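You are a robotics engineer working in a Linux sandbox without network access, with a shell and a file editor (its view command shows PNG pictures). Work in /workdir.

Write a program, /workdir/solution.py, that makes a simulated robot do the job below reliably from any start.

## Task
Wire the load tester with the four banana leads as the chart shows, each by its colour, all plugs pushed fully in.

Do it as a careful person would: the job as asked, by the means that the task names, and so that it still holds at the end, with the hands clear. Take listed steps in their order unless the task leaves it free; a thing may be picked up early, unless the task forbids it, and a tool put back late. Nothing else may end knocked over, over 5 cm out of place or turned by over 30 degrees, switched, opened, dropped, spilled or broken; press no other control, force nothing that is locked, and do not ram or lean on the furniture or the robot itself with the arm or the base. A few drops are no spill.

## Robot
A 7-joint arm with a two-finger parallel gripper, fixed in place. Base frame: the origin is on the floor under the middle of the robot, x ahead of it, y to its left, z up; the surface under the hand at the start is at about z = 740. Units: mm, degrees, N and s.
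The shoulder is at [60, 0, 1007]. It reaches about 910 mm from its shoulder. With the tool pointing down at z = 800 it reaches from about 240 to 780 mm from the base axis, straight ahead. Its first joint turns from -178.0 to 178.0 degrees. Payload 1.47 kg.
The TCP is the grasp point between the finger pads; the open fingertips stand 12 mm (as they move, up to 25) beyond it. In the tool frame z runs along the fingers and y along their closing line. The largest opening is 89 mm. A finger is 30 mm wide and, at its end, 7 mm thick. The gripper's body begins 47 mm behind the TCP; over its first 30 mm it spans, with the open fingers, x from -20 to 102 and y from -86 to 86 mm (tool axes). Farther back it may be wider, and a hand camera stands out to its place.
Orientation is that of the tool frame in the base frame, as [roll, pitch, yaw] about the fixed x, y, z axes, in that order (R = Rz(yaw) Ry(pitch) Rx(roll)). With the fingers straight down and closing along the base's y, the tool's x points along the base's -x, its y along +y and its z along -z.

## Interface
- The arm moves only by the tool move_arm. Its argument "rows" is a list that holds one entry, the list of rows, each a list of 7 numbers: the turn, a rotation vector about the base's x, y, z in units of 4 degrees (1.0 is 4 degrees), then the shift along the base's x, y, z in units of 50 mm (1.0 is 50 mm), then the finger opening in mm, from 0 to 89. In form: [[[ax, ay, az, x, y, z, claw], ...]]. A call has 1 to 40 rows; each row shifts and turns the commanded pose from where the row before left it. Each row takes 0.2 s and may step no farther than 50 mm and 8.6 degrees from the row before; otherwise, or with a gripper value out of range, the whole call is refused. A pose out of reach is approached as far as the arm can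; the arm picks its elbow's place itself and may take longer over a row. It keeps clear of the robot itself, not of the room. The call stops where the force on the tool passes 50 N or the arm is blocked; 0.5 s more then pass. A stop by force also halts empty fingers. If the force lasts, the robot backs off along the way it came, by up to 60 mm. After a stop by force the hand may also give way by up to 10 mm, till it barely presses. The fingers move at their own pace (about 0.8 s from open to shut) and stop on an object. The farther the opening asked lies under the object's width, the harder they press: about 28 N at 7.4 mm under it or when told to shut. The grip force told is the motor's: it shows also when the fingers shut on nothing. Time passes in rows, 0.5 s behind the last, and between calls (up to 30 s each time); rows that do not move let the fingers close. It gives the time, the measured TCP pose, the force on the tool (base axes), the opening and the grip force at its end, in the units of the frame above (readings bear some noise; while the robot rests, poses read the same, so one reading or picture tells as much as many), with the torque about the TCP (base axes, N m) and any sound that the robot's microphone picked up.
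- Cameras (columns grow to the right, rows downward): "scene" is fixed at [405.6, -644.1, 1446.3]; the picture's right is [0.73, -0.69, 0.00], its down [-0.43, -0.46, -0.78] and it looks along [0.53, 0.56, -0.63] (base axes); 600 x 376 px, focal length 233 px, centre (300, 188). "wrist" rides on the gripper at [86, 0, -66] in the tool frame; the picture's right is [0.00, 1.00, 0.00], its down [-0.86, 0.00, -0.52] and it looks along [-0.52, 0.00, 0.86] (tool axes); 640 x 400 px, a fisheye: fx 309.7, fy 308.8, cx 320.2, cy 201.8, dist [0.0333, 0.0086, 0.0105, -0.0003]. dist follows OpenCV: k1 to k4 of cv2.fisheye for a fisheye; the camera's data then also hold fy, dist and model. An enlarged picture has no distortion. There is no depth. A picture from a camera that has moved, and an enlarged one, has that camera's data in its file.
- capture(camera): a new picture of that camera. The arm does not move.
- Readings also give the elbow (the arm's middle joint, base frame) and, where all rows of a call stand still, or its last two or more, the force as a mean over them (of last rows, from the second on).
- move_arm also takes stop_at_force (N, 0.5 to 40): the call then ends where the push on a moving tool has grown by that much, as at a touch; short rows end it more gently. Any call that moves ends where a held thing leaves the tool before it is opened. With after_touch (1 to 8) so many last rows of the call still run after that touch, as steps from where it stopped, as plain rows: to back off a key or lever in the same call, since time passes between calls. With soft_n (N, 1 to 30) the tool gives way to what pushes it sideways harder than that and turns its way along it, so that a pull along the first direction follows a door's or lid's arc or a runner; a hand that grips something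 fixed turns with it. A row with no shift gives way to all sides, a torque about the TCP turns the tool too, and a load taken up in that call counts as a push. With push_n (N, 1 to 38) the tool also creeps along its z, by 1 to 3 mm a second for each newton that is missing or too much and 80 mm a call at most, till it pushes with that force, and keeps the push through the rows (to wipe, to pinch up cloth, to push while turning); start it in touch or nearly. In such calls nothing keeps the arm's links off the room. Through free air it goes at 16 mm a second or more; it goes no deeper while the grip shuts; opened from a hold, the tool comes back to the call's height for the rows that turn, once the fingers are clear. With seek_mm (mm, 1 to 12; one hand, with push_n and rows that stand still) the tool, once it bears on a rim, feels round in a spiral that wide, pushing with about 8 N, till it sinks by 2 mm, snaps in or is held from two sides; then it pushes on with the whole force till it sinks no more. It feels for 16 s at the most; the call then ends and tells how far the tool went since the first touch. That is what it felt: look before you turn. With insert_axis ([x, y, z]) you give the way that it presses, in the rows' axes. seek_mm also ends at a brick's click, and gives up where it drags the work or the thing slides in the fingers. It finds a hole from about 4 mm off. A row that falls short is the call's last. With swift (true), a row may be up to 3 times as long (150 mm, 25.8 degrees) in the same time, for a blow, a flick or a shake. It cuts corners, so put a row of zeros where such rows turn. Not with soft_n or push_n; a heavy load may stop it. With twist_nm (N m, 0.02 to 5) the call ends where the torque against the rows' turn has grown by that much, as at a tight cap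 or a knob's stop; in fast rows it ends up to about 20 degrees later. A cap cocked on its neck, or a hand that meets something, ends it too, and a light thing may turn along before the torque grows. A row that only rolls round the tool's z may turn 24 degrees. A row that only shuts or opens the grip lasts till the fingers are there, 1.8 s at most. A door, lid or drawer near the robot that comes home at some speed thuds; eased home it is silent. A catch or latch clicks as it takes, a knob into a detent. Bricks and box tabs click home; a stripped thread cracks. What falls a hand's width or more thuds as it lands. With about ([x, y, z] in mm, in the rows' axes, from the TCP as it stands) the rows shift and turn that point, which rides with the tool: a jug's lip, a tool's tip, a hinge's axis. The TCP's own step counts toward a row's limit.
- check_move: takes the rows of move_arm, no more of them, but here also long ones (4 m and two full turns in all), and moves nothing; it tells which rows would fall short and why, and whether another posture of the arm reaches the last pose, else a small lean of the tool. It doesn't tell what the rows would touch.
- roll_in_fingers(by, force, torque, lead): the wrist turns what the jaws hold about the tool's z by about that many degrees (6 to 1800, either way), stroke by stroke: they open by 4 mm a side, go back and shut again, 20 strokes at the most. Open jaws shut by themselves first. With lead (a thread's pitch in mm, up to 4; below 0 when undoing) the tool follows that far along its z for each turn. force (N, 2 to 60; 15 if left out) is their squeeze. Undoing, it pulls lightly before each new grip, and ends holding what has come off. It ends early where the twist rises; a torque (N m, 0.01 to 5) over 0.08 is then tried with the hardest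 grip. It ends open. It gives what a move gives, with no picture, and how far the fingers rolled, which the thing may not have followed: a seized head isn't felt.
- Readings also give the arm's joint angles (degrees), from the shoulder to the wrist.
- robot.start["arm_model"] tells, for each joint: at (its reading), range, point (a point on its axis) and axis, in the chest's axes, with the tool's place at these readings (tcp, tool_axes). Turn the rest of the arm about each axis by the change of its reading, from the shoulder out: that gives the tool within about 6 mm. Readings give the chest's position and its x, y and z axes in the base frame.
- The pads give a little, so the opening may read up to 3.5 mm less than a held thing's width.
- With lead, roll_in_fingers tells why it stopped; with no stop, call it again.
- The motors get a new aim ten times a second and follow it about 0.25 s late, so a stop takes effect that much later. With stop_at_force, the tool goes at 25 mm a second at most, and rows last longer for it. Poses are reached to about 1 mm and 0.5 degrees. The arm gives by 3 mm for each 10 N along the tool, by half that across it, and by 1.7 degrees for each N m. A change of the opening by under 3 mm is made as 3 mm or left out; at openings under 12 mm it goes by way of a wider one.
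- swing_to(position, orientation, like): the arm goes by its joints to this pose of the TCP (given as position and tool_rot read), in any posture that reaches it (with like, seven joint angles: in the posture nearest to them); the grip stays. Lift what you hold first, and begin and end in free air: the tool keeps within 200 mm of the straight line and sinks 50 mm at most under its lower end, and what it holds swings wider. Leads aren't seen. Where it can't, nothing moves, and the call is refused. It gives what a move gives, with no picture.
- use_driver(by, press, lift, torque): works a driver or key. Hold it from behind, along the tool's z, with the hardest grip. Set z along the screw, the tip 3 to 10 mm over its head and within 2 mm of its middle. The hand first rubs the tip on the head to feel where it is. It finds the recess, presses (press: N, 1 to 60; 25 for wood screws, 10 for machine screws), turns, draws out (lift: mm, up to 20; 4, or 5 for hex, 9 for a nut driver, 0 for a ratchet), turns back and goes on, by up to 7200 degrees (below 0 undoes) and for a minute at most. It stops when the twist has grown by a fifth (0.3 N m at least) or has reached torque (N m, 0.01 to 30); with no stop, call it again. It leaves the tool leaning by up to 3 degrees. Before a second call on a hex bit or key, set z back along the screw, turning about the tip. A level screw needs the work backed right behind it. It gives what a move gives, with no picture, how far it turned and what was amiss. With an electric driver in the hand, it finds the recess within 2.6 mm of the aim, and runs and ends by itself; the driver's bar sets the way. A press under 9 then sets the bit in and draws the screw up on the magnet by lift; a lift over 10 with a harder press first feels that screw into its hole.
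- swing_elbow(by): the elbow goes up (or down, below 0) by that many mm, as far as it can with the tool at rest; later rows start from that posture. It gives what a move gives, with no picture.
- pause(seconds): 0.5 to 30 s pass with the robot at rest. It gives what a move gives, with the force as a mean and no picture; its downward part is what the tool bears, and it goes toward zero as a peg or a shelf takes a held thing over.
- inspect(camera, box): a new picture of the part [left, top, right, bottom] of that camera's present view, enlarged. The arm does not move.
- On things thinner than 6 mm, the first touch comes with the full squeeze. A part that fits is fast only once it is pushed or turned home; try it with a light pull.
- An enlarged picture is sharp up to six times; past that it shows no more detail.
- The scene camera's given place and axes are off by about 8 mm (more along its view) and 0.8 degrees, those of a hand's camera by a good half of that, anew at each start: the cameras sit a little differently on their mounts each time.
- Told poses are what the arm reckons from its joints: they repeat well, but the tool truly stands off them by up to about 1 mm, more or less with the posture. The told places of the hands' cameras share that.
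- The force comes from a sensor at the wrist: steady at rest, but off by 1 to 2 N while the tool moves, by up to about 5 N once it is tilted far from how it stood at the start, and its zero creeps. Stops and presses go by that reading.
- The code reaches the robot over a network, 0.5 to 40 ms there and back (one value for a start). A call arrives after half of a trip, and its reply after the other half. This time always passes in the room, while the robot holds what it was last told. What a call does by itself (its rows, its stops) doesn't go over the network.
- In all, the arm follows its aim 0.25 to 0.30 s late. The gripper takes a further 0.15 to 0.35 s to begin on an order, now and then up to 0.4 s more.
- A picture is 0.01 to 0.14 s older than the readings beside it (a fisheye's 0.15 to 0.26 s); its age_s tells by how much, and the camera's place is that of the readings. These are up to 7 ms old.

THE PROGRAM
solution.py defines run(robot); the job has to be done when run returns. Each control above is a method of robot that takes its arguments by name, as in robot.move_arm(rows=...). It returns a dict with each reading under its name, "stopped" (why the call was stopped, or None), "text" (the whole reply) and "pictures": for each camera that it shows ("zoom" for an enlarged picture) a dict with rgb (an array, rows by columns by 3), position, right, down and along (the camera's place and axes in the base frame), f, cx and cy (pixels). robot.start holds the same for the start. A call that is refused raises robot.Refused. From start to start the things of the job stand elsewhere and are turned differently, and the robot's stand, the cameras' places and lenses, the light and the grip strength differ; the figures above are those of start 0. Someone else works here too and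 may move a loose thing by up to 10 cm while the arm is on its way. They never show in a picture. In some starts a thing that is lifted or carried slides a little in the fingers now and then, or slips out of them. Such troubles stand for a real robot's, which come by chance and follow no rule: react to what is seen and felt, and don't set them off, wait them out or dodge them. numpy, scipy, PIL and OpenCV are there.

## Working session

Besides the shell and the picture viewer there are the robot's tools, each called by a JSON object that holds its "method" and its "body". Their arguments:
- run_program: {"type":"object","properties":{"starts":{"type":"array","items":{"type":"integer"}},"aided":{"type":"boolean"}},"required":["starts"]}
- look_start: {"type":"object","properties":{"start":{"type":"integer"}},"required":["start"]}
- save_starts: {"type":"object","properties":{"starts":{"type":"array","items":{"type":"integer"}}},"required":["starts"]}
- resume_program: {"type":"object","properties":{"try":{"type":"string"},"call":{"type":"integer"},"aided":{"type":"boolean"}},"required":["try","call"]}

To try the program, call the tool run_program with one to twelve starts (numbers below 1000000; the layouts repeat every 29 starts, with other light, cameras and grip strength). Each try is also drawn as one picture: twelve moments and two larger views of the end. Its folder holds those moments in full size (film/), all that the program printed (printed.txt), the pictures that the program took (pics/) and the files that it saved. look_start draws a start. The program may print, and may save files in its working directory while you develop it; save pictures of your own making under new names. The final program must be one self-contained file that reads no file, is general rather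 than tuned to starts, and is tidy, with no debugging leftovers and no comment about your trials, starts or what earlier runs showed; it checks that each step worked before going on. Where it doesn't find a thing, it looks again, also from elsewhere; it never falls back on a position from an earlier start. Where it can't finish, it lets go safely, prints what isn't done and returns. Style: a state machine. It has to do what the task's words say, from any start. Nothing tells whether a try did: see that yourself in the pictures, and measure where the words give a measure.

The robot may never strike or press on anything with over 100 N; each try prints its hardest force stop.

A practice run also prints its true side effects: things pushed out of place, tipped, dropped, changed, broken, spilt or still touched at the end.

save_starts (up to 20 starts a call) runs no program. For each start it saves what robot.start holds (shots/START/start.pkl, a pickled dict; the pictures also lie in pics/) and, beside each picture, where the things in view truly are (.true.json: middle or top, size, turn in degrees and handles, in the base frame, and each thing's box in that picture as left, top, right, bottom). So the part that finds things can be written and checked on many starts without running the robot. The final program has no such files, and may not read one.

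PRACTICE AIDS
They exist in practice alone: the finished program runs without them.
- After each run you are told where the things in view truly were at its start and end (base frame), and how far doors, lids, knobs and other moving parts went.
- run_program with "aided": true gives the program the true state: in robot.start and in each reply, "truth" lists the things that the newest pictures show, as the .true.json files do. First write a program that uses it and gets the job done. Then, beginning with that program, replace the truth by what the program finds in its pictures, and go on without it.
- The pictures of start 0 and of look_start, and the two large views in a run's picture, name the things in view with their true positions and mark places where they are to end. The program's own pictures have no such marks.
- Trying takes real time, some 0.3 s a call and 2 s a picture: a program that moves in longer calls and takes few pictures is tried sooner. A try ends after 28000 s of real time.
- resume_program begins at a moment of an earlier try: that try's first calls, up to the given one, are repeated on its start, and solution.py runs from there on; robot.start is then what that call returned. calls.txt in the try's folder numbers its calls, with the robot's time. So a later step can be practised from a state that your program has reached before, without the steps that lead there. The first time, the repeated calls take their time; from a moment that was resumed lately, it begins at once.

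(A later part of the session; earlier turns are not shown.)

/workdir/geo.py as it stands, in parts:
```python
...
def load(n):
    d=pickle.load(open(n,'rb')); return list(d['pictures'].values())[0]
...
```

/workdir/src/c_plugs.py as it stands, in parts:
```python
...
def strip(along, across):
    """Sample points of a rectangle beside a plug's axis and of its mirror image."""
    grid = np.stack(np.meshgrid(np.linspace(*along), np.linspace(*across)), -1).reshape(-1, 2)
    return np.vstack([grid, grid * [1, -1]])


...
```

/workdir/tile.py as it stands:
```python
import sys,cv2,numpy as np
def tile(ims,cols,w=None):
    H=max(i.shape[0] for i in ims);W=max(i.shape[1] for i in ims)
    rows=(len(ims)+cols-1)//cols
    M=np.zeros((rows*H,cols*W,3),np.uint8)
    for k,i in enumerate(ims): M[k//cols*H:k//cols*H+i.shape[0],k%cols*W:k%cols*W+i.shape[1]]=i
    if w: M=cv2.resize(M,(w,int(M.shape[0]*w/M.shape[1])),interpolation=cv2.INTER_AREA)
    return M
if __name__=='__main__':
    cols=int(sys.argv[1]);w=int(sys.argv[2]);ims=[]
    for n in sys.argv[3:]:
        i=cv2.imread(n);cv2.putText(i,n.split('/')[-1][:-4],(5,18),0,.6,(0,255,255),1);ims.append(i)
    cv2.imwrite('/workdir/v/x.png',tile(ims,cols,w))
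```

```bash
cd /workdir && cat src/d_held.py sm.py seq.py ov.py; ls runs | tail -20; ls runs/017_*5
```

```text
# ---------------------------------------------------------------- seeing the plug in the fingers

def plug_edges():
    """Edges of a plug that show from above and behind, as points (along, across, up) just inside and outside."""
    inner, outer, weights = [], [], []

    def add(along, radius, around, weight, axial=0.0):
        along, radius, around = np.broadcast_arrays(along, radius, np.radians(around))
        for side in (-1, 1):
            for points, grow in ((inner, -0.35), (outer, 0.35)):
                reach = radius + grow
                points.extend(np.c_[along + grow * axial, side * reach * np.sin(around), reach * np.cos(around)])
            weights.extend([weight / len(along) / 2] * len(along))

    add(np.linspace(21.5, 25.5, 4), 2.0, 90.0, 1.0)
    add(np.array([28.2, 28.1, 27.3]), np.array([0.9, 1.0, 1.5]), np.array([15.0, 50.0, 65.0]), 1.5, axial=1.0)
    add(10.3, PLUG_RADIUS, np.linspace(8, 56, 5), 2.0)
    add(-19.0, PLUG_RADIUS, np.linspace(8, 56, 5), 1.0)
    add(-19.3, 5.8, np.linspace(122, 138, 3), 1.0)
    add(np.linspace(-27.5, -25, 3), np.linspace(2.7, 3.1, 3), 100.0, 0.7)
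    add(BOOT_END, 2.55, np.linspace(112, 128, 2), 0.5)
    return np.array(inner), np.array(outer), np.array(weights) / sum(weights)


@dataclass
class Hold:
    """A plug in the fingers: its middle and its axes (along, across, up) in the tool frame."""
    middle: np.ndarray
    axes: np.ndarray

    def tip(self):
        return self.middle + PIN_TIP * self.axes[:, 0]

    def fit_to_plug_in(self):
        """Whether the hand need not lean much, and the fingers hold enough of the body yet stay off the panel."""
        lean = np.degrees(np.arcsin(self.axes[2, 0]))
        ahead = (self.middle - [0, 0, 20]) @ self.axes[:, 0]
        trace("lean", round(lean, 1), "front", round(ahead, 1))
        return -5 < lean < 19 and 5.5 < ahead < 24

    def moved(self, slide, side, pitch):
        """The hold after the plug slid along its axis and tipped its pin up about the fingers' middle."""
        pivot = self.middle - self.axes[:, 0] * self.middle[0] / self.axes[0, 0]
        axes = self.axes @ turn("y", -pitch)
        return Hold(pivot + axes @ (self.axes.T @ (self.middle - pivot) + [slide, side, 0.0]), axes)


def fit_hold(view, position, axes, expected):
    """How the plug sits in the fingers, and how well its edges were seen (0 to 1)."""
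    inner, outer, weights = plug_edges()
    image = cv2.GaussianBlur(np.sqrt(view.rgb.astype(np.float32)), (0, 0), 1.5)

    def clarity(changes):
        holds = [expected.moved(*change) for change in changes]
        middles = position + np.array([hold.middle for hold in holds]) @ axes.T
        frames = np.array([hold.axes.T for hold in holds]) @ axes.T
        inside, outside = (view.sample(middles[:, None] + points @ frames, image) for points in (inner, outer))
        return np.tanh(np.linalg.norm(inside - outside, axis=2) / 2.5) @ weights

    def merit(changes):
        changes = np.atleast_2d(changes)
        return clarity(changes) - 0.005 * np.abs(changes[:, 0]) - 0.004 * np.abs(changes[:, 2])

    grid = np.array(list(itertools.product(np.arange(-12, 12.1, 0.75), np.arange(-2.5, 2.6, 0.5),
                                           np.arange(-15, 15.1, 1.5))))
    start = grid[merit(grid).argmax()]
    fit = minimize(lambda change: -merit(change)[0], start, method="Nelder-Mead",
                   options={"initial_simplex": np.vstack([start, start + np.diag([0.5, 0.3, 1.0])]),
                            "xatol": 0.03, "fatol": 1e-4})
    trace("hold slide/side/pitch", fit.x.round(2), clarity([fit.x])[0].round(2))
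    return expected.moved(*fit.x), clarity([fit.x])[0]
import sys,re
for r in sys.argv[1:]:
    print('---',r.split('/')[-1]);line='';seats=[]
    for l in open(r+'/log.txt'):
        w=l.split()
        if l.startswith(('plug ','TOW Grip','TOW None')) and line: print(line);line=''
        n=lambda s:re.findall(r'-?\d+\.?\d*',s)
        if l.startswith('plug '): a=n(l);line+='%s(%.0f,%.0f)%.0f° '%(w[1][:3],*map(float,a[:3]))
        elif l.startswith('grasp at'):
            a=n(l);line+=('@%s '%a[0] if a[0]!='-11.5' else '')+('REV ' if 'REV' in l else '')+('L%s '%a[2] if a[2]!='5.0' else '')+('o%s '%a[3] if a[3]!='20' else '')
        elif l.startswith('SWEEP'): line+='sw(%s) '%','.join(x.rstrip('.') for x in n(l))
        elif l.startswith('stand'): line+='s%s '%w[1]
        elif l.startswith('hold'): a=n(l);line+='h[%.1f %.1f %.0f]%s '%(*map(float,a[:3]),a[3])
        elif l.startswith('FEEL'): line+='f%s '%w[1]
        elif l.startswith('OUTCOME'): line+='>%s '%' '.join(w[1:])
        elif l.startswith(('FAILED','SET DOWN','PRESS','TOW')): line+=re.sub(r'np.float64|array|\s+',' ',l.strip())[:110]+' '
        elif l.startswith('seat'): a=n(l);seats.append('%s:%s/%s'%(a[0],a[4],a[6]))
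        elif l.startswith('  push') and 'SNAP' in l: line+='snap '
        elif l.startswith('   move') and 'stopped' in l and 'changed by as much' not in l: line+='STOP{%s} '%l[l.index('stopped')+8:].strip()[:50]
    print(line);print('seats',' '.join(seats))
from dev import *
import sys
r=sys.argv[1];t,mount=fit_of(r);F=overviews(r);print(len(F))
v0,v1=map(int,sys.argv[2].split(','));ims=[]
for k in map(int,sys.argv[3:]):
    m=TableMap(View(pic(F[k]),mount),t,(-290,v0),(40,v1),1.0)
    im=(255*(np.clip(m.rgb[::-1,::-1,::-1],0,255)/255)**.8).astype(np.uint8).copy()
    cv2.putText(im,str(k),(5,320),0,.6,(255,255,255),1);ims.append(im)
cv2.imwrite('v/x.png',tile(ims,max(1,1400//(v1-v0))))
from dev import *
import sys
r=sys.argv[1];t,mount=fit_of(r);F=overviews(r);print(len(F),[f[-14:-10] for f in F])
ims=[]
for k in map(int,sys.argv[2:]):
    m=TableMap(View(pic(F[k]),mount),t,(-400,-400),(30,400),1.0)
    P=[m.refine(p) for c in COLOURS for p in m.plugs(c)]
    print(k,[(p.colour,p.place.round().tolist(),round(p.angle),round(float(p.score),2)) for p in P]);ims+=draw(m,P)
cv2.imwrite('v/x.png',tile(ims,2,1400))
007_start0
008_start0
009_start0
010_start0
011_start0
012_start0
012_start11
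012_start4
013_start0
014_start2
014_start4
014_start7
015_start0
016_start2
016_start5
016_start8
017_start10
017_start17
017_start5
017_start9
calls.txt
film
film.png
log.txt
pics
printed.txt
solution.py
```

```bash
cd /workdir && python3 sm.py runs/017_*
```

```text
--- 017_start10
bla(-86,-59)12° sw(0,0) s11.4 FAILED black 20.0 
yel(-129,-189)-20° s-0.4 h[-1.4 0.5 -0]0.92 f1.1 snap >7 home 17.1 21 
yel(-77,-119)15° s-0.3 h[-0.9 0.1 3]0.86 f1.2 snap >3 home 16.9 24 
blu(-88,177)-18° o27 s-0.7 h[-1.0 0.4 1]0.87 f0.8 snap >5 home 17.1 20 
blu(-92,120)49° s-0.1 h[-0.3 0.1 -2]0.84 f1.8 snap >6 home 17.2 22 
red(-102,62)-31° o27 s-0.5 h[-0.0 0.2 2]0.93 f1.3 snap >1 home 17.1 21 
red(-128,12)-44° o32 s-0.9 h[1.0 0.1 1]0.86 f0.8 snap >2 home 16.8 22 
bla(-113,-50)-2° sw(24,11) s8.5 FAILED black 20.0 
bla(-114,-50)-2° sw(37,27) s8.7 FAILED black 20.0 
TOW Grip(along= (-85.0), place= ([-199.3559711 , -49.81974072]), angle= (4.823041837144473), opening= (20.0),  s-0.3 TOW width 2.3 [-234. -50.] FAILED black 2.3 
bla(-146,-47)-2° sw(48,6) s-0.2 h[1.0 0.4 9]0.91 h[0.1 -0.0 -0]0.79 f2.5 snap >4 home 16.9 19 
bla(-57,-78)11° sw(21,16) s-0.2 h[-1.3 0.5 0]0.87 f1.0 snap >0 home 17.0 20 PRESS width 7.6 >0 short 17.1 36 PRESS width 7.6 >1 short 16.8 37 PRESS width 7.6 >3 short 16.9 36 PRESS width 7.6 >2 short 17.2 34 PRESS width 8.1 >5 short 17.2 37 PRESS width 8.5 >7 short 17.1 34 
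seats 0:1.25/0.75 1:0.75/1.75 0:1.5/1.25 0:2.0/1.0 1:0.75/1.5 1:1.0/0.75 0:2.0/0.75 1:0.75/1.75 2:1.25/0.5 3:0.5/1.75 3:1.0/1.0 0:1.5/0.75 1:0.5/1.25 2:1.75/0.5 3:1.0/2.25 2:0.75/0.5 0:1.25/0.75 1:0.25/1.75 2:1.75/0.5 3:1.0/1.75 4:1.0/0.5 5:0.5/1.5 5:1.75/1.5 0:1.5/0.25 1:0.25/1.5 2:1.5/0.5 3:0.75/2.0 4:1.25/0.5 5:0.75/2.0 6:1.25/0.0 7:0.5/1.5 7:1.0/0.75 0:1.25/0.75 1:0.25/1.75 2:1.75/0.5 3:0.75/1.75 4:1.0/0.25 5:0.5/1.75 6:1.0/0.0 7:0.25/1.5
--- 017_start17
bla(-121,-65)26° s0.1 h[-1.2 0.3 0]0.82 f0.9 snap >4 home 16.8 22 
red(-56,12)15° s0.2 h[-1.2 0.3 0]0.75 f1.2 snap >2 home 17.3 21 
blu(-62,186)-2° s-0.3 h[-0.9 0.1 1]0.85 f0.7 snap >5 home 17.1 20 
bla(-87,-107)-84° o38 sw(-3,-2) s-1.1 h[3.3 0.1 1]0.88 f2.8 snap >0 home 16.9 22 
yel(-71,-187)26° s-0.2 h[-1.0 0.4 0]0.9 f0.8 snap >7 home 17.3 21 
yel(-83,-133)17° s-0.4 h[-0.7 0.3 1]0.85 f1.9 snap >3 home 16.8 21 
blu(-58,143)58° sw(-3,-12) s-0.3 h[-0.8 0.2 -1]0.88 f0.8 snap >6 home 17.4 20 
red(-24,72)-3° 
TOW Grip(along= (-125.0), place= ([-137.64108478, 18.6981411 ]), angle= (47.081633183806986), opening= (20.0), s-0.1 TOW width 3.1 [-180. 2.] FAILED red 3.1 
red(-24,72)-3° 
TOW Grip(along= (-45.0), place= ([-84.88667583, 72.33543458]), angle= (9.330676615621343), opening= (20.0), re s-0.1 TOW width 3.1 [-165. 72.] FAILED red 3.1 
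TOW Grip(along= (-45.0), place= ([-69.72212563, 80.60913396]), angle= (5.8272897577278115), opening= (20.0), r s-0.2 TOW width 3.7 [-150. 77.] FAILED red 3.7 STOP{in row 4: the force on the tool passed its limit a} STOP{in row 4: the force on the tool passed its limit a} 
TOW Grip(along= (-105.0), place= ([-132.5100091 , 75.40729694]), angle= (16.100804477359475), opening= (20.0), s21.0 FAILED red 19.7 
TOW Grip(along= (-155.0), place= ([-177.79521458, 62.58833612]), angle= (13.96107350378233), opening= (20.0),  s21.2 FAILED red 19.7 
TOW Grip(along= (-155.0), place= ([-177.84796058, 113.86540174]), angle= (4.804247539960926), opening= (20.0), s21.3 FAILED red 19.7 
TOW Grip(along= (-145.0), place= ([-167.91370954, 64.42629778]), angle= (14.263599222319442), opening= (20.0), s21.2 FAILED red 19.7 
TOW Grip(along= (-35.0), place= ([-61.47267776, 91.27339583]), angle= (-4.435739692140686), opening= (20.0), r s21.2 FAILED red 19.7 
TOW Grip(along= (-95.0), place= ([-119.25599558, 106.96857938]), angle= (-19.414752971392403), opening= (20.0) s20.9 FAILED red 19.7 
TOW Grip(along= (-75.0), place= ([-101.46078204, 83.02644976]), angle= (13.275495480763254), opening= (20.0),  s2.1 TOW width 2.7 [-180. 83.] FAILED red 2.7 
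TOW Grip(along= (-125.0), place= ([-149.01796489, 75.45340891]), angle= (14.485426877935623), opening= (20.0), s10.3 FAILED red 20.1 
TOW Grip(along= (-55.0), place= ([-83.20231805, 89.29893108]), angle= (8.874731660106136), opening= (20.0), re s6.1 FAILED red 20.1 
TOW Grip(along= (-35.0), place= ([-62.42636958, 91.72751306]), angle= (-2.427275405271473), opening= (20.0), r s-0.2 TOW width 6.8 [-142. 100.] FAILED red 6.8 STOP{in row 4: the force on the tool passed its limit a} FAILED red 20.1 
red(-20,77)-21° 
TOW Grip(along= (-155.0), place= ([-183.76191623, 92.25085707]), angle= (-6.500461889724903), opening= (20.0), s-0.3 TOW width 2.7 [-219. 94.] FAILED red 2.7 
TOW Grip(along= (-155.0), place= ([-183.79037855, 86.61887531]), angle= (-1.3759933055806357), opening= (20.0) s-0.2 TOW width 2.7 [-219. 88.] FAILED red 2.7 
red(-46,86)169° 
TOW Grip(along= (-155.0), place= ([-178.37002829, 134.23910413]), angle= (-0.8955305628876715), opening= (20.0 s-0.1 TOW width 2.0 [-211. 146.] FAILED red 2.0 
red(-58,88)-26° sw(15,-25) s8.6 FAILED red 19.7 
red(-51,80)-70° @-18.5 o42 sw(-6,-10) s11.2 FAILED red 41.1 
seats 0:0.5/0.0 2:0.75/-0.25 3:0.0/0.5 4:1.25/0.0 5:-0.25/1.25 6:0.75/0.0 7:0.0/1.0
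--- 017_start5
bla(-86,-110)-2° s-0.0 h[-1.5 0.3 -0]0.89 f0.8 snap >4 home 17.0 20 
yel(-96,-200)12° s0.2 h[-2.0 0.9 -0]0.93 f-0.6 snap >7 home 17.3 23 
blu(-101,145)12° s0.1 h[-0.7 0.4 -1]0.91 f1.1 snap >5 home 17.0 19 
blu(-151,162)58° s0.1 h[-1.4 0.6 -0]0.92 f-0.0 snap >6 home 17.1 21 
TOW Grip(along= (-55.0), place= ([-69.20829947, -43.86831832]), angle= (-29.895334996700996), opening= (20.0), s4.3 TOW width 0.0 [-144. -26.] FAILED black 0.0 
red(-36,91)22° s0.1 h[-1.8 0.9 0]0.91 f1.2 snap >1 home 17.3 21 
TOW Grip(along= (-145.0), place= ([-152.15193397, -19.11399548]), angle= (-13.479512469121744), opening= (20.0 s-0.0 TOW width 2.0 [-184. -6.] FAILED black 2.0 
bla(-46,-52)-34° @-18.5 o32 sw(7,-22) s6.6 FAILED black 31.6 
red(-24,52)6° s-0.0 h[-1.0 0.5 0]0.79 f1.8 snap >2 home 17.1 22 
yel(-87,-127)22° sw(33,14) s0.1 h[-0.7 0.4 0]0.87 f0.5 snap >3 home 17.0 20 
TOW Grip(along= (-155.0), place= ([-143.78223727, 53.18488244]), angle= (-23.779149100905528), opening= (27.06 s-0.2 TOW width 2.7 [-174. 78.] FAILED black 2.7 
bla(-46,-31)-57° @-18.5 o34 sw(3,-40) s12.6 FAILED black 33.7 
TOW Grip(along= (-105.0), place= ([-92.36421276, 49.30546213]), angle= (124.62007089635097), opening= (20.0),  s-0.0 TOW width 2.0 [-156. 79.] FAILED black 2.0 
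TOW Grip(along= (-45.0), place= ([-57.20411447, -3.32806411]), angle= (-30.83412865047643), opening= (22.37172 s-0.3 TOW width 3.6 [-131. 17.] FAILED black 3.6 STOP{in row 3: the force on the tool passed its limit a} 
TOW Grip(along= (-65.0), place= ([-77.31724096, 2.80906907]), angle= (-33.32877557016127), opening= (29.371670 s23.6 FAILED black 29.6 
TOW Grip(along= (-155.0), place= ([-165.58427967, 28.17042998]), angle= (-21.976724061785234), opening= (20.0) s-0.1 TOW width 2.4 [-196. 45.] FAILED black 2.4 
bla(-42,-37)-46° @-24.0 o27 sw(-4,-7) s13.5 FAILED black 26.9 
bla(-40,-39)-52° @-28.0 o32 sw(-25,6) s2.8 FAILED black 0.0 PRESS width 8.0 >3 short 18.1 36 
TOW Grip(along= (-155.0), place= ([-72.96385187, 105.74888564]), angle= (108.22579698303144), opening= (22.371 s3.8 TOW width 3.2 [-128. 139.] FAILED black 2.7 
TOW Grip(along= (-45.0), place= ([ -27.84401034, -297.98232929]), angle= (-2.5429512319537935), opening= (24.7 s-0.1 TOW width 0.0 [-108. -280.] FAILED black 0.0 FAILED black 20.1 
TOW Grip(along= (-45.0), place= ([ -26.82309665, -298.51686526]), angle= (-1.2340117027544295), opening= (24.7 s0.1 TOW width 0.0 [-107. -280.] FAILED black 0.0 
TOW Grip(along= (-65.0), place= ([ -48.22787017, -298.22149291]), angle= (-0.7564926303726054), opening= (20.0 s-0.0 TOW width 0.0 [-128. -280.] FAILED black 0.0 PRESS width 8.3 >7 short 17.4 35 
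seats 1:0.0/-0.25 2:0.5/-0.5 3:1.25/2.25 3:0.5/0.75 1:-1.0/-1.0 2:1.25/0.0 3:0.25/1.25 4:0.75/0.0 5:0.25/1.0 6:1.25/0.25 7:0.5/1.5 7:1.75/1.75 1:-0.5/-0.5 2:1.25/0.25 3:0.0/1.0 4:0.75/0.0 5:0.0/1.25 6:1.0/0.0 7:0.75/1.5
--- 017_start9
bla(-70,-8)4° s0.1 h[-1.6 0.5 0]0.82 f0.6 snap >4 home 17.0 20 
yel(-84,-195)-18° s0.2 h[-1.8 0.9 0]0.87 f1.8 snap >7 home 17.3 22 
yel(-53,-136)-0° s0.3 h[-2.0 0.2 0]0.77 f0.9 snap >3 home 17.1 20 
blu(-174,157)3° s-0.0 h[-1.0 0.5 -0]0.87 f1.0 snap >5 home 17.1 20 
red(-82,115)1° s0.3 h[-1.6 0.2 0]0.88 f0.1 snap >1 home 17.0 22 
blu(-172,112)77° s0.2 h[-1.2 0.6 -0]0.78 f1.3 snap >6 home 17.1 22 
red(-164,-110)155° sw(14,2) s1.0 h[7.7 0.5 -8]0.81 h[2.4 0.2 -3]0.76 h[-0.0 0.2 -0]0.78 f10.6 h[2.2 -0.4 -1]0.85 f2.2 snap >2 home 17.0 21 
bla(-49,-67)9° sw(11,6) s0.5 h[-1.7 0.3 0]0.76 f-0.1 snap >0 home 17.3 22 PRESS width 7.6 >0 short 17.4 36 PRESS width 8.4 >1 short 17.7 35 
seats 0:1.5/0.5 1:1.0/1.5 0:1.0/1.0 0:2.0/1.5 1:1.25/2.0 1:0.75/0.75 0:1.75/0.75 1:0.75/1.5 2:1.0/0.0 3:-0.25/1.0 4:0.0/-0.75 5:-0.75/0.25 6:-0.75/-1.75 7:-1.5/-0.75
```

View /workdir/start0/pics/000_scene.png

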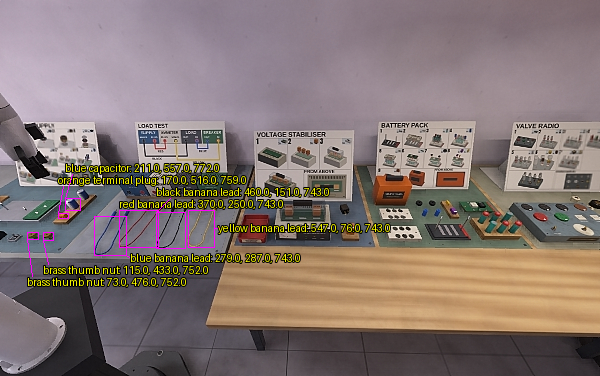

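```bash
cd /workdir && python3 seq.py runs/017_start5 -270,270 0 1 2 3 4 5 && cp v/x.png v/a.png && python3 seq.py runs/017_start17 -270,270 0 1 2 3 4 7 && cp v/x.png v/b.png; grep -h "^plan" runs/017_start5/log.txt | head -6; grep -h "^plan" runs/017_start17/log.txt | head -8
```

```text
50
31
plan 3.02 [('black', -109, 4), ('blue', 144, 5), ('red', 86, 1), ('red', 38, 2), ('yellow', -200, 7), ('yellow', -149, 3), ('blue', 199, 6), ('black', -57, 0)]
plan 3.18 [('yellow', -200, 7), ('blue', 145, 5), ('red', 86, 1), ('red', 38, 2), ('yellow', -149, 3), ('blue', 199, 6), ('black', -63, 0)]
plan 3.16 [('blue', 145, 5), ('red', 86, 1), ('red', 38, 2), ('yellow', -127, 3), ('blue', 199, 6), ('black', -64, 0)]
plan 3.65 [('blue', 161, 6), ('black', -73, 0), ('red', 87, 1), ('red', 49, 2), ('yellow', -127, 3)]
plan 3.63 [('black', -71, 0), ('red', 91, 1), ('red', 51, 2), ('yellow', -127, 3)]
plan 3.56 [('red', 91, 1), ('black', -78, 0), ('red', 55, 2), ('yellow', -127, 3)]
plan 2.34 [('black', -65, 4), ('red', 11, 2), ('yellow', -188, 7), ('blue', 187, 5), ('black', -113, 0), ('yellow', -141, 3), ('blue', 135, 6), ('red', 63, 1)]
plan 3.14 [('red', 11, 2), ('yellow', -188, 7), ('blue', 186, 5), ('black', -107, 0), ('yellow', -141, 3), ('blue', 134, 6), ('red', 62, 1)]
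plan 3.6 [('blue', 186, 5), ('black', -105, 0), ('yellow', -188, 7), ('yellow', -141, 3), ('blue', 134, 6), ('red', 64, 1)]
plan 2.77 [('black', -106, 0), ('yellow', -188, 7), ('yellow', -141, 3), ('blue', 124, 6), ('red', 72, 1)]
plan 3.49 [('yellow', -188, 7), ('yellow', -143, 3), ('blue', 142, 6), ('red', 72, 1)]
plan 3.49 [('yellow', -134, 3), ('blue', 143, 6), ('red', 72, 1)]
plan 2.27 [('blue', 142, 6), ('red', 73, 1)]
plan 2.02 [('red', 72, 1)]
```

View /workdir/v/a.png

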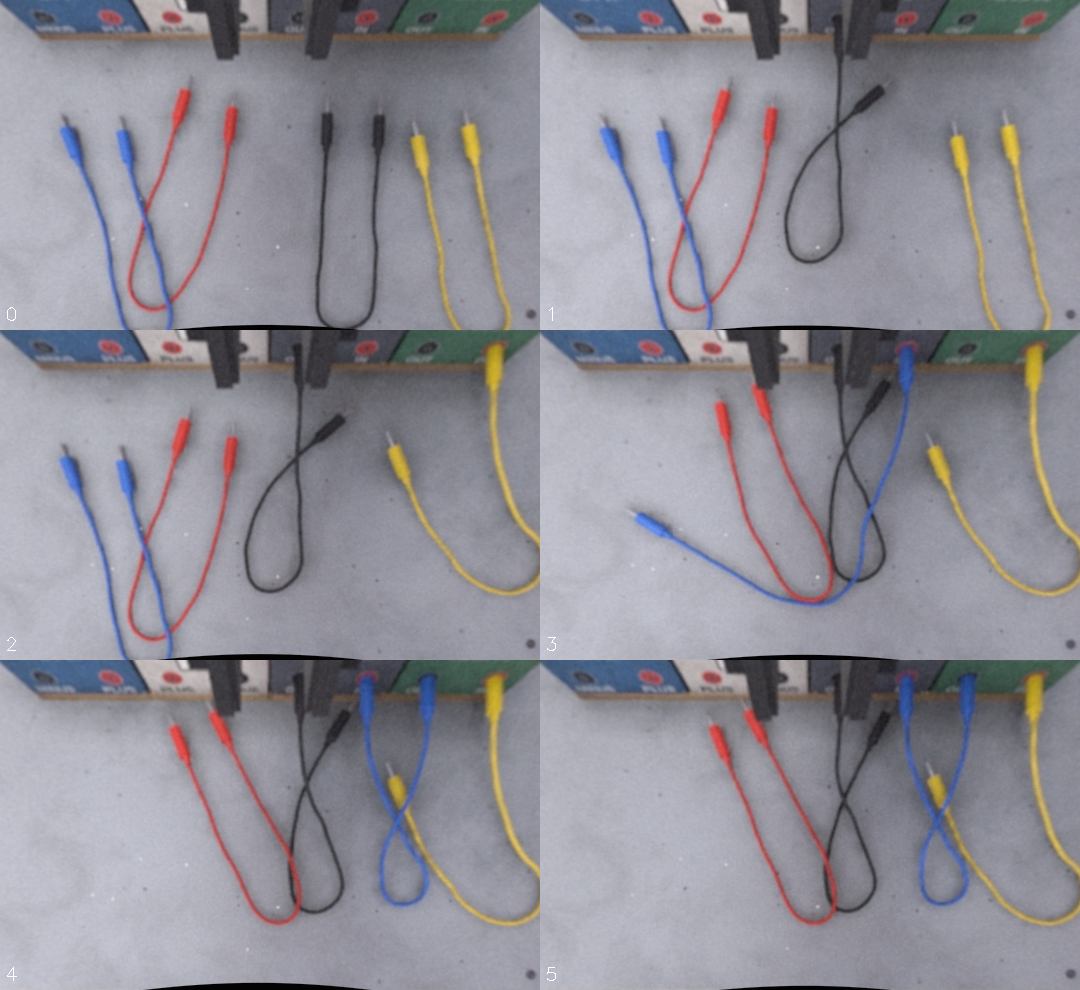

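View /workdir/v/b.png

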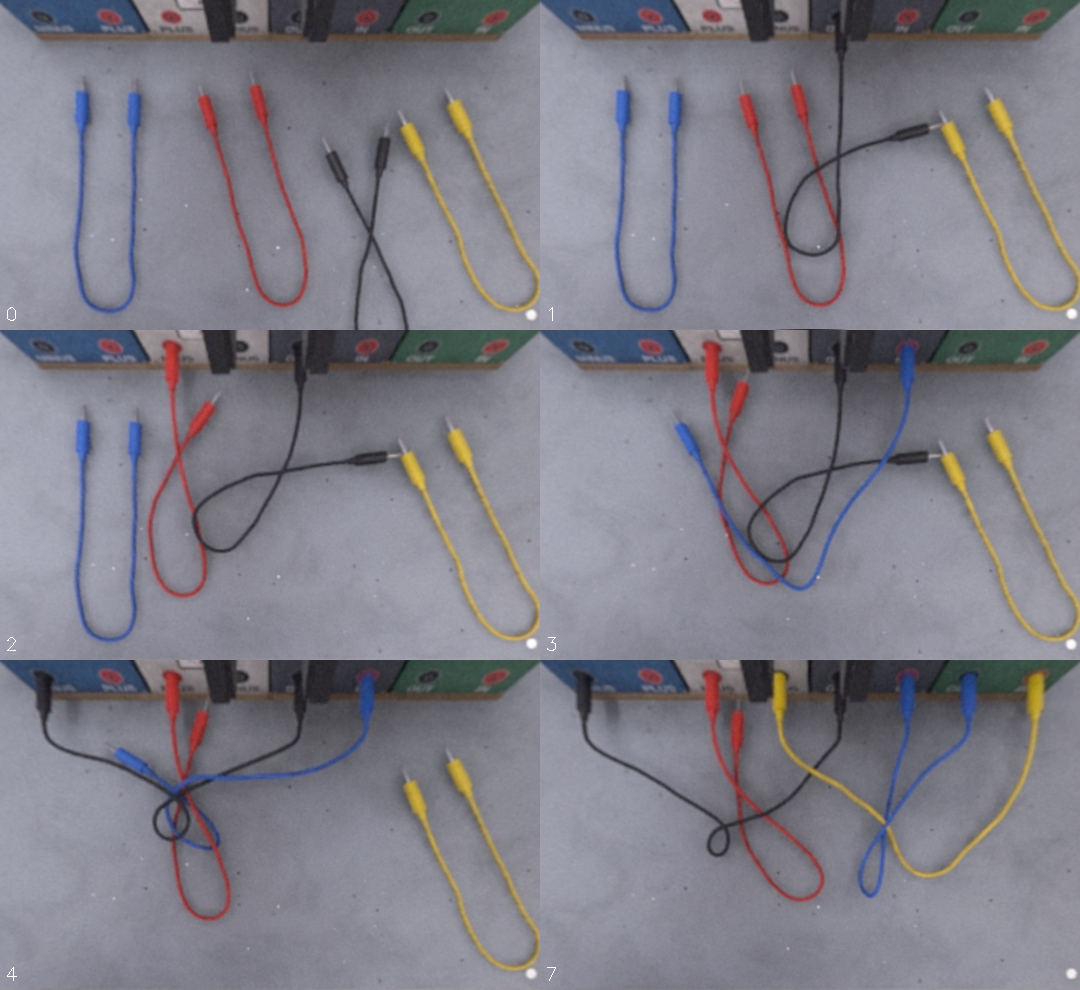

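```bash
cd /workdir && grep -n "passed its limit" runs/017_start17/log.txt | cut -c1-60; n=$(grep -n "passed its limit" runs/017_start17/log.txt | head -1 | cut -d: -f1); sed -n "$((n-14)),$((n+3))p" runs/017_start17/log.txt | cut -c1-170; grep -n "limit" runs/017_start17/calls.txt | head -3 | cut -c1-200; head -3 runs/017_start17/calls.txt | cut -c1-200; grep FIT runs/017_start17/log.txt | tail -1
```

```text
649:   move [ 445.1 -261.7 1000.3] err [   0.4   58.3 -101.5
651:   move [ 495.1 -261.5 1000.3] err [-18.3  46.2 -71.3] [
819:   move [ 445.1 -261.7 1000.3] err [ -2.9  75.6 -91.1] [
   move [ 495.3 -180.5  783.8] err [-2.6 -1.1 -1.7] [ 0.2  0.5 -0.3] F [ 0.3 -0.2  0.2] w 20.1 J [-16.8  28.  139.2]  
   move [ 495.8 -180.1  783.6] err [-2.4 -0.7 -2.5] [ 0.2  0.6 -0.5] F [ 0.3 -0.2  0. ] w 20.1 J [-16.7  27.9 139.2]  
   move [ 495.8 -180.4  784.2] err [-2.3 -0.7 -2.1] [ 0.2  0.7 -0.1] F [ 0.1 -0.4 -0.1] w 20.1 J [-16.6  28.1 138.8]  
   move [ 495.8 -180.4  764.2] err [-2.1 -0.6  2.5] [ 0.2  0.7 -0.1] F [0.2 0.2 0.9] w 20.1 J [-15.7  26.  137.3] stopped in row 10: the force on the tool changed by as m
stand -0.2
   move [ 493.7 -181.   767.7] err [-0.3  0.   0. ] [0. 0. 0.] F [0.2 0.  0.2] w 20.1 J [-15.8  26.1 137.4]  
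   move [ 493.7 -181.   767.7] err [-0.4  0.2  0. ] [-0.3 -0.4  0.1] F [0.08 0.16 0.22] w 3.7 J [-15.7  25.3 137.3]  
TOW width 3.7 [-150.   77.]
   move [ 413.6 -184.9  773.9] err [13.9  0.3 -0.5] [ 0.2 -0.7  0. ] F [ 1.5 -1.8 -0.1] w 3.7 J [-18.3  21.9 133.2] stopped in row 17: the force on the tool changed by as
   move [ 413.6 -184.9  773.9] err [ 7.8 -0.5  1.7] [-0.2 -0.5  0.4] F [ 2.  -1.9 -0.2] w 3.7 J [-19.1  21.8 133.8] stopped in row 3: the force on the tool changed by as 
FAILED red 3.7
   move [ 421.4 -185.4  775.6] err [-1.4  0.9 -2. ] [ 0.3  0.4 -0.5] F [ 0.87 -0.86  0.14] w 19.0 J [-19.1  22.  134.2]  
== survey
   move [ 420.  -184.5  860.3] err [ 1.8  1.2 -3. ] [ 0.2  0.  -0.2] F [10.2 -3.3 -6.2] w 20.1 J [-21.5  36.6 144.5]  
   move [ 445.1 -261.7 1000.3] err [   0.4   58.3 -101.5] [ 1.4 -8.1  4. ] F [  9.7   1.9 -11.6] w 19.0 J [-20.3  53.8 148.1] stopped in row 4: the force on the tool pass
loose []
   move [ 495.1 -261.5 1000.3] err [-18.3  46.2 -71.3] [ 2.1 -2.7  2.2] F [  4.6   0.8 -10.9] w 18.7 J [-20.1  66.8 149.5] stopped in row 4: the force on the tool passed 
loose [('red', [-30.0, 87.0], -14, 0.87)]
1 7.3 s swing_to
2 9.9 s move_arm
3 9.9 s capture
FIT [565.084, -261.332, 0.154, 740.252] [0.12, 0.111, 0.358, -1.081, -2.368, 2.37] 0.16
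```

```bash
cd /workdir && cat > callno.py <<'E'
import sys
r,n=sys.argv[1],int(sys.argv[2])
k=sum(l.startswith('   move') for l in open(r+'/log.txt').readlines()[:n])
print([l.strip() for l in open(r+'/calls.txt') if 'move_arm' in l][k-1])
E
python3 callno.py runs/017_start17 647; sed -n 646,648p runs/017_start17/log.txt | cut -c1-80
cp solution.py solution_017.py
cat > solution.py <<'E'
import numpy as np, cv2
def run(robot):
    s=robot.start
    print(s['position'],s['force'],s['grip_width'])
    def shot(n):
        p=robot.capture(camera='scene')['pictures']['scene']
        r=robot.pause(seconds=0.5)
        d=np.array(r['position'])-p['position'];z=d@p['along']
        x,y=p['cx']+p['f']*(d@p['right'])/z,p['cy']+p['f']*(d@p['down'])/z
        a=robot.inspect(camera='scene',box=[int(x-50),int(y-30),int(x+50),int(y+40)])['pictures']['zoom']['rgb']
        b=robot.capture(camera='wrist')['pictures']['wrist']['rgb']
        a=cv2.resize(a,(571,400))
        cv2.imwrite('hook%d.png'%n,np.hstack([a,b])[...,::-1]);print(r['force'],r['wrist_torque'])
    shot(0)
    robot.move_arm(rows=[[[0,0,0,0,0,0,60]]*5])
    shot(1)
E
```

```text
395 516.9 s move_arm
   move [ 421.4 -185.4  775.6] err [-1.4  0.9 -2. ] [ 0.3  0.4 -0.5] F [ 0.87 -0
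== survey
   move [ 420.  -184.5  860.3] err [ 1.8  1.2 -3. ] [ 0.2  0.  -0.2] F [10.2 -3.
```

{"method": "resume_program", "body": {"try": "017_start17", "call": 396}}

```text
start 17: the program ran to its end; ended at 524 s after 9 calls; force stops 0; side effects: test black lead is still touched; picture: runs/018_start17/film.png
truly, at the start (base frame, mm): blue banana lead middle [378.0, -97.0, 743.0]; blue banana plug middle [501.0, -75.0, 746.0], turned 88.0 degrees; blue banana plug middle [499.0, -127.0, 746.0], turned 88.0 degrees; red banana lead middle [384.0, -258.0, 743.0]; red banana plug middle [497.0, -199.0, 746.0], turned 106.0 degrees; red banana plug middle [507.0, -250.0, 746.0], turned 105.0 degrees; black banana lead middle [333.0, -368.0, 744.0]; black banana plug middle [443.0, -327.0, 746.0], turned -65.0 degrees; black banana plug middle [456.0, -375.0, 747.0], turned -98.0 degrees; yellow banana lead middle [372.0, -480.0, 743.0]; yellow banana plug middle [470.0, -403.0, 746.0], turned 116.0 degrees; yellow banana plug middle [493.0, -450.0, 746.0], turned 116.0 degrees; blue capacitor middle [493.0, 145.0, 772.0], turned 90.0 degrees; orange terminal plug middle [435.0, 145.0, 759.0], turned 90.0 degrees; blue capacitor middle [553.0, 145.0, 772.0], turned 90.0 degrees; brass thumb nut middle [338.0, 125.0, 752.0], turned 90.0 degrees
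truly, at the end (base frame, mm): blue banana lead middle [451.0, -337.0, 780.0]; blue banana plug middle [554.0, -349.0, 780.0], turned 90.0 degrees; blue banana plug middle [554.0, -404.0, 780.0], turned 89.0 degrees; red banana lead middle [427.0, -173.0, 751.0]; red banana plug middle [538.0, -178.0, 746.0], turned 75.0 degrees; red banana plug middle [554.0, -175.0, 780.0], turned 91.0 degrees; black banana lead middle [456.0, -175.0, 821.0]; black banana plug middle [554.0, -289.0, 780.0], turned -92.0 degrees; black banana plug middle [554.0, -60.0, 780.0], turned -89.0 degrees; yellow banana lead middle [458.0, -357.0, 772.0]; yellow banana plug middle [554.0, -234.0, 780.0], turned 91.0 degrees; yellow banana plug middle [554.0, -464.0, 780.0], turned 90.0 degrees; wiring chart middle [743.0, -243.0, 873.0], turned -90.0 degrees; brass thumb nut middle [338.0, 125.0, 752.0], turned 90.0 degrees; orange terminal plug middle [435.0, 145.0, 759.0], turned 90.0 degrees; blue capacitor middle [493.0, 145.0, 772.0], turned 90.0 degrees
[421.6, -183.5, 857.3] [10.2, -3.3, -6.2] 20.1
[7.9, -2.6, -4.6] [0.08, -0.05, 0.12]
[5.3, -1.6, -3.5] [0.07, -0.08, 0.11]
```

```bash
cd /workdir; ls runs/018_start17; python3 -c "
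import cv2,numpy as np
cv2.imwrite('v/x.png',np.vstack([cv2.imread('runs/018_start17/hook%d.png'%i) for i in (0,1)]))"; cp solution_017.py solution.py
```

```text
calls.txt
film
film.png
hook0.png
hook1.png
pics
printed.txt
solution.py
```

View /workdir/v/x.png

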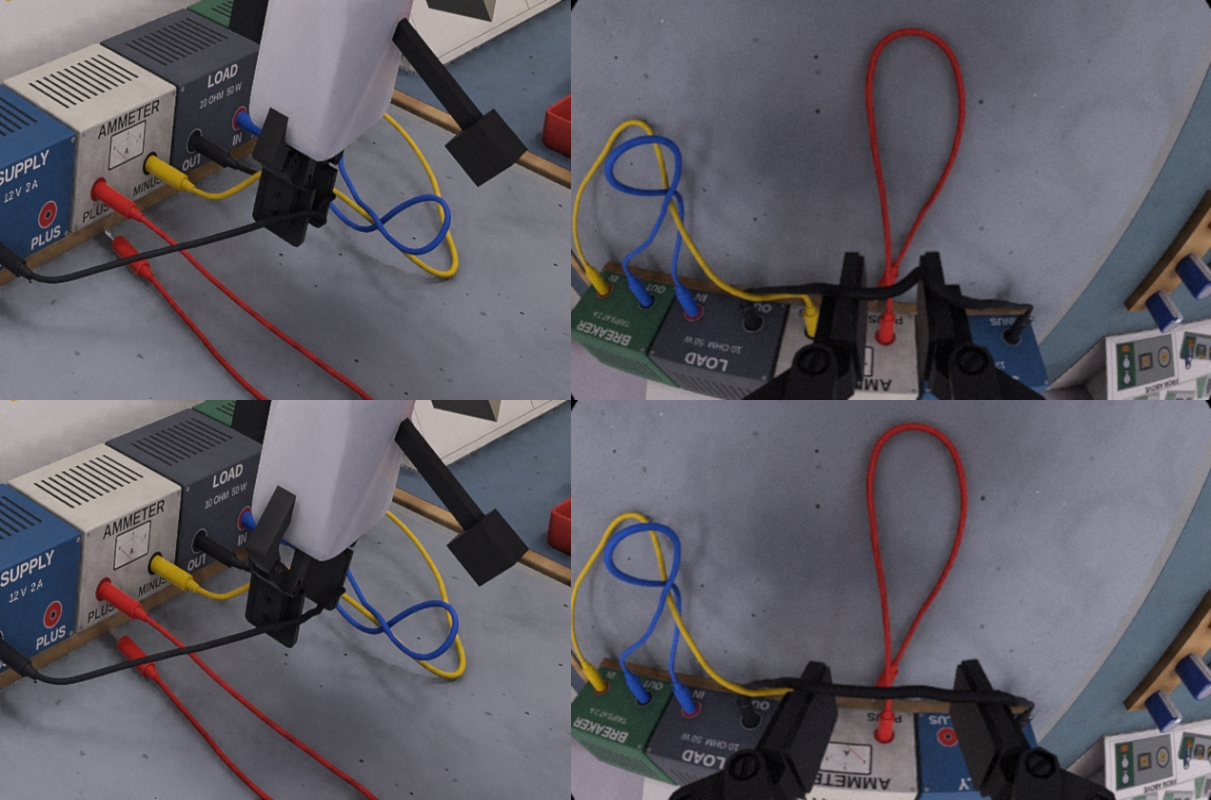

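```bash
cd /workdir && cat > t13.py <<'E'
import sys,re,ast,glob,numpy as np
SV=(202.5, 142.5, 87.5, 27.5, -27.5, -87.5, -142.5, -202.5)
rows=[]
for r in sorted(glob.glob('runs/*/log.txt')):
    if r[5:8]<'013': continue
    last=None;mv=None;pl=None
    for l in open(r):
        if l.startswith('loose'):
            cur=ast.literal_eval(l[6:])
            if mv and last:
                c,s=mv;a=[p for p in last if p[0]==c];b=[p for p in cur if p[0]==c]
                if len(a)==2 and len(b)==1:
                    a.sort(key=lambda p:np.hypot(p[1][0]-pl[0],p[1][1]-pl[1]));m,p=a;q=b[0]
                    side=np.sign(m[1][1]-p[1][1])
                    rows.append((side*(SV[s]-p[1][1]),r[5:-8],c[:3],m[1][0],side*(m[1][1]-p[1][1]),side*m[2],p[1][0],side*p[2],q[1][0],side*(q[1][1]-p[1][1]),side*q[2]))
            last=cur;mv=None
        elif l.startswith('plug '):
            col=l.split()[1];pl=[float(x) for x in re.findall(r'-?\d+\.?\d*',l)[:2]]
        elif l.startswith('OUTCOME') and last: mv=(col,int(l.split()[1]))
print('span run col | moved u, dv, ang | partner u, ang -> u, dv, ang')
for x in sorted(rows): print('%4.0f %-11s %s | %4.0f %3.0f %4.0f | %4.0f %4.0f -> %4.0f %4.0f %4.0f'%x)
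E
python3 t13.py; ls shots | tr '\n' ' '
```

```text
0 1 10 11 12 13 14 15 16 17 18 2 3 4 5 6 7 8 9 Traceback (most recent call last):
  File "/workdir/t13.py", line 9, in <module>
    cur=ast.literal_eval(l[6:])
    return _convert(node_or_string)
    return list(map(_convert, node.elts))
    return tuple(map(_convert, node.elts))
    return _convert_signed_num(node)
    return _convert_num(node)
    _raise_malformed_node(node)
    ~~~~~~~~~~~~~~~~~~~~~^^^^^^
    raise ValueError(msg + f': {node!r}')
ValueError: malformed node or string on line 1: <ast.Call object at 0x7fd1b46ba0d0>
```

```bash
cd /workdir && python3 - <<'E'
import json,glob,numpy as np
for s in range(19):
    f=glob.glob('shots/%d/pics/*scene*.true.json'%s)
    if not f: continue
    T=json.load(open(f[0]))
    if s==0: print(str(T)[:900])
E
cat dev.py | head -40
```

```text
{'time_s': 0.0, 'things': [{'name': 'blue banana lead', 'centre': [279.0, 287.0, 743.0], 'corners': [[225.0, 230.0, 742.0], [258.0, 209.0, 742.0], [352.0, 355.0, 746.0], [308.0, 383.0, 746.0]], 'top_z': 746.0, 'box': [94, 216, 126, 255]}, {'name': 'blue banana plug', 'centre': [321.0, 405.0, 746.0], 'size': [12.0, 12.0, 56.0], 'yaw': 148.0, 'tilt': 90, 'foot_top_z': [740.0, 752.0]}, {'name': 'blue banana plug', 'centre': [365.0, 377.0, 746.0], 'size': [12.0, 12.0, 56.0], 'yaw': 148.0, 'tilt': 90, 'foot_top_z': [740.0, 752.0]}, {'name': 'red banana lead', 'centre': [370.0, 250.0, 743.0], 'corners': [[316.0, 187.0, 742.0], [461.0, 291.0, 746.0], [428.0, 331.0, 746.0], [297.0, 214.0, 742.0]], 'top_z': 746.0, 'box': [119, 210, 158, 247]}, {'name': 'red banana plug', 'centre': [448.0, 348.0, 746.0], 'size': [12.0, 12.0, 56.0], 'yaw': 130.0, 'tilt': 90, 'foot_top_z': [740.0, 752.0]}, {'name': 
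from solution import *
import json,glob,time,pickle
from tile import tile
def pic(f):
    d=json.load(open(f[:-4]+'.json'));d['rgb']=cv2.imread(f)[...,::-1].copy();return d
COL=dict(red=(0,0,255),yellow=(0,220,255),blue=(255,80,0),black=(255,255,255))
def draw(m,plugs,k=1):
    im=np.clip(m.rgb[...,::-1],0,255).astype(np.uint8).copy();mk=np.zeros(im.shape,np.float32)
    for c in COLOURS: mk+=m.leads[c][...,None]*COL[c]
    mk=np.clip(mk,0,255).astype(np.uint8)
    for p in plugs:
        q=np.array([p.point(a,b) for a,b in [(-20,6),(11,6),(11,0),(28,0),(11,0),(11,-6),(-20,-6)]]);q=((q-m.low)/m.cell)[:,::-1]
        for i in(im,mk): cv2.polylines(i,[(q*16).astype(np.int32)],True,(0,255,0),1,cv2.LINE_AA,4)
    return im[::-1,::-1].copy(),mk[::-1,::-1].copy()
def draw_hold(v,p,R,h):
    im=v.rgb[...,::-1].copy();im=(255*(im/255.)**.7).astype(np.uint8)
    i,o,w=plug_edges()
    for q in v.pixels(p+(h.middle+(i+o)/2@h.axes.T)@R.T): cv2.circle(im,(int(q[0]*16),int(q[1]*16)),28,(0,255,0),-1,cv2.LINE_AA,4)
    return im
import re
def fit_of(r):
    l=[x for x in open(r+'/log.txt') if x.startswith('FIT')][-1].replace('np.float64','')
    a,b=re.findall(r'\[.*?\]',l);return Tester(*eval(a)),np.array(eval(b))
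def overviews(r):
    t,m=fit_of(r);out=[]
    for f in sorted(glob.glob(r+'/pics/*wrist.png')):
        d=json.load(open(f[:-4]+'.json'))
        if d['along'][2]<-.92 and d['position'][2]>1000: out.append(f)
    return out
def tool_pose(start,P):
    s=pickle.load(open(f'shots/{start%29}/start.pkl','rb')) if isinstance(start,int) else start
    W=s['pictures']['wrist'];C0=np.array([W['right'],W['down'],W['along']]).T;R0=turn('xyz',s['tool_rot'])
    C=np.array([P['right'],P['down'],P['along']]).T
    R=Rotation.from_matrix(C@C0.T@R0).as_matrix()
    return np.array(P['position'])-R@R0.T@(np.array(W['position'])-s['position']),R
def zooms(r,lo,hi):
    return [f for f in sorted(glob.glob(r+'/pics/*zoom.png')) if lo<json.load(open(f[:-4]+'.json'))['f']<hi]
```

```bash
cd /workdir && sed -i 's/cur=ast.literal_eval(l\[6:\])/cur=eval(l[6:])/' t13.py && python3 t13.py; cat > lay.py <<'E'
import json,glob,numpy as np
from solution import *
def layout(s):
    T=json.load(open(glob.glob('shots/%d/pics/*scene*.true.json'%s)[0]))['things']
    names=[t['name'] for t in T]
    return T
if __name__=='__main__':
    print([ (t['name'],t['centre'],t.get('yaw')) for t in layout(17) if 'plug' not in t['name']][:12])
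E
python3 lay.py; ls *.py | tr '\n' ' '
```

```text
span run col | moved u, dv, ang | partner u, ang -> u, dv, ang
-274 016_start2  blu | -127  46  -28 | -150  -28 -> -128    4   65
-274 014_start4  blu |  -69  43   39 |  -56    6 ->  -63   -1   58
-258 013_start0  blu | -101  50   14 |  -89   13 -> -109   -6   35
-222 014_start2  blu | -126  47  -28 | -150  -27 -> -128   -8   49
-222 017_start17 blu |  -63  52   -1 |  -65   -2 ->  -65   -9   30
-216 017_start10 blu |  -90  49  -19 | -106  -18 ->  -92   -9   49
-214 016_start8  blu | -169  47   28 | -146   28 -> -142  -10   68
-186 017_start9  blu | -176  58    2 | -173    0 -> -156   -1   47
 -30 016_start5  bla |  -87  52    1 |  -85   -1 ->  -56    5   53
 -30 017_start5  bla |  -88  52    2 |  -86    1 ->  -57    6   47
 -26 014_start4  bla |  -60  52   -7 |  -67   -8 ->  -47   -0   35
 -26 017_start17 red |  -57  51  -14 |  -67  -17 ->  -44   -2   34
 -16 014_start7  bla |  -62  51    5 |  -56    6 ->  -43   -2   25
  24 016_start8  red |  -50  52   -6 |  -56   -7 ->  -54   -2    3
  28 014_start2  red |  -47  52   -3 |  -50   -3 ->  -44   -2    7
  28 014_start4  yel |  -80  51   10 |  -73    9 ->  -51   -8   11
  30 016_start2  red |  -46  51   -3 |  -49   -3 ->  -38   -2   18
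  34 017_start9  bla |  -72  52    4 |  -69    3 ->  -55   -6   10
  36 017_start10 bla | -148  17   -2 |  -99   16 ->  -60  -14   10
  40 013_start0  bla |  -66  52    7 |  -59    7 -> -316 -198  -92
  42 016_start2  bla |  -71  52    0 |  -70    0 ->  -58   -7    5
  42 014_start2  bla |  -69  53    2 |  -68    2 ->  -56   -6    5
  44 014_start7  yel | -146  49   21 | -127   21 ->  -95  -37  -26
  54 016_start5  yel |  -97  51  -12 | -108  -12 ->  -89  -22  -24
  54 017_start5  yel |  -98  51  -12 | -109  -12 ->  -89  -21  -22
  56 016_start8  yel |  -80  52    6 |  -75    5 ->  -62   -9   -3
  56 017_start9  yel |  -86  49   19 |  -70   19 ->  -55   -8    1
  58 017_start17 yel |  -73  44  -26 |  -94  -22 ->  -85  -10  -16
  62 013_start0  yel |  -52  52   -0 |  -53   -1 ->  -52   -2    1
  62 014_start2  yel |  -72  84    0 |  -45    3 ->  -44    0    5
  64 017_start10 yel | -130  50   20 |  -98   28 ->  -79  -18  -14
  66 016_start2  yel |  -48  51    3 |  -45    6 ->  -44    3    3
  82 016_start8  bla |  -62  52    2 |  -62    1 ->  -58   -4   -5
  84 017_start9  red |  -83  55    1 |  -66    3 ->  -59   -4    0
  86 017_start17 bla | -124  47   26 | -110  -10 ->  -92    6  -75
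  88 017_start5  red |  -38  36   22 |  -24   30 ->  -28   -3    7
  94 016_start5  red |  -36  45   23 |  -29   23 ->  -29   -3    2
 102 013_start0  red |  -52  51   -5 |  -57   -5 ->  -56   -3   -8
 112 014_start7  red |  -78  52    1 |  -78    1 ->  -61  -12   -9
 124 017_start10 red | -104  45  -31 | -130  -31 -> -128   -6  -44
 128 014_start4  red |  -97  45  -21 | -122  -25 -> -118   -5  -43
 286 014_start7  blu | -122  51  -14 | -134  -14 -> -134    4  -73
 288 016_start5  blu | -103  55  -13 |  -99  -21 -> -152   37  -58
 288 017_start5  blu | -103  55  -13 |  -99  -21 -> -153   38  -58
[('blue banana lead', [378.0, -97.0, 743.0], None), ('red banana lead', [384.0, -258.0, 743.0], None), ('black banana lead', [333.0, -368.0, 744.0], None), ('yellow banana lead', [372.0, -480.0, 743.0], None), ('blue capacitor', [493.0, 145.0, 772.0], 90.0), ('blue capacitor', [553.0, 145.0, 772.0], 90.0), ('brass thumb nut', [338.0, 125.0, 752.0], 90.0)]
build.py callno.py dev.py ed.py geo.py lay.py lib0.py lib1.py lint.py mont.py ov.py seq.py sm.py solution.py solution_017.py t1.py t10.py t11.py t12.py t13.py t2.py t3.py t4.py t5.py t6.py t7.py t8.py t9.py tile.py 
```

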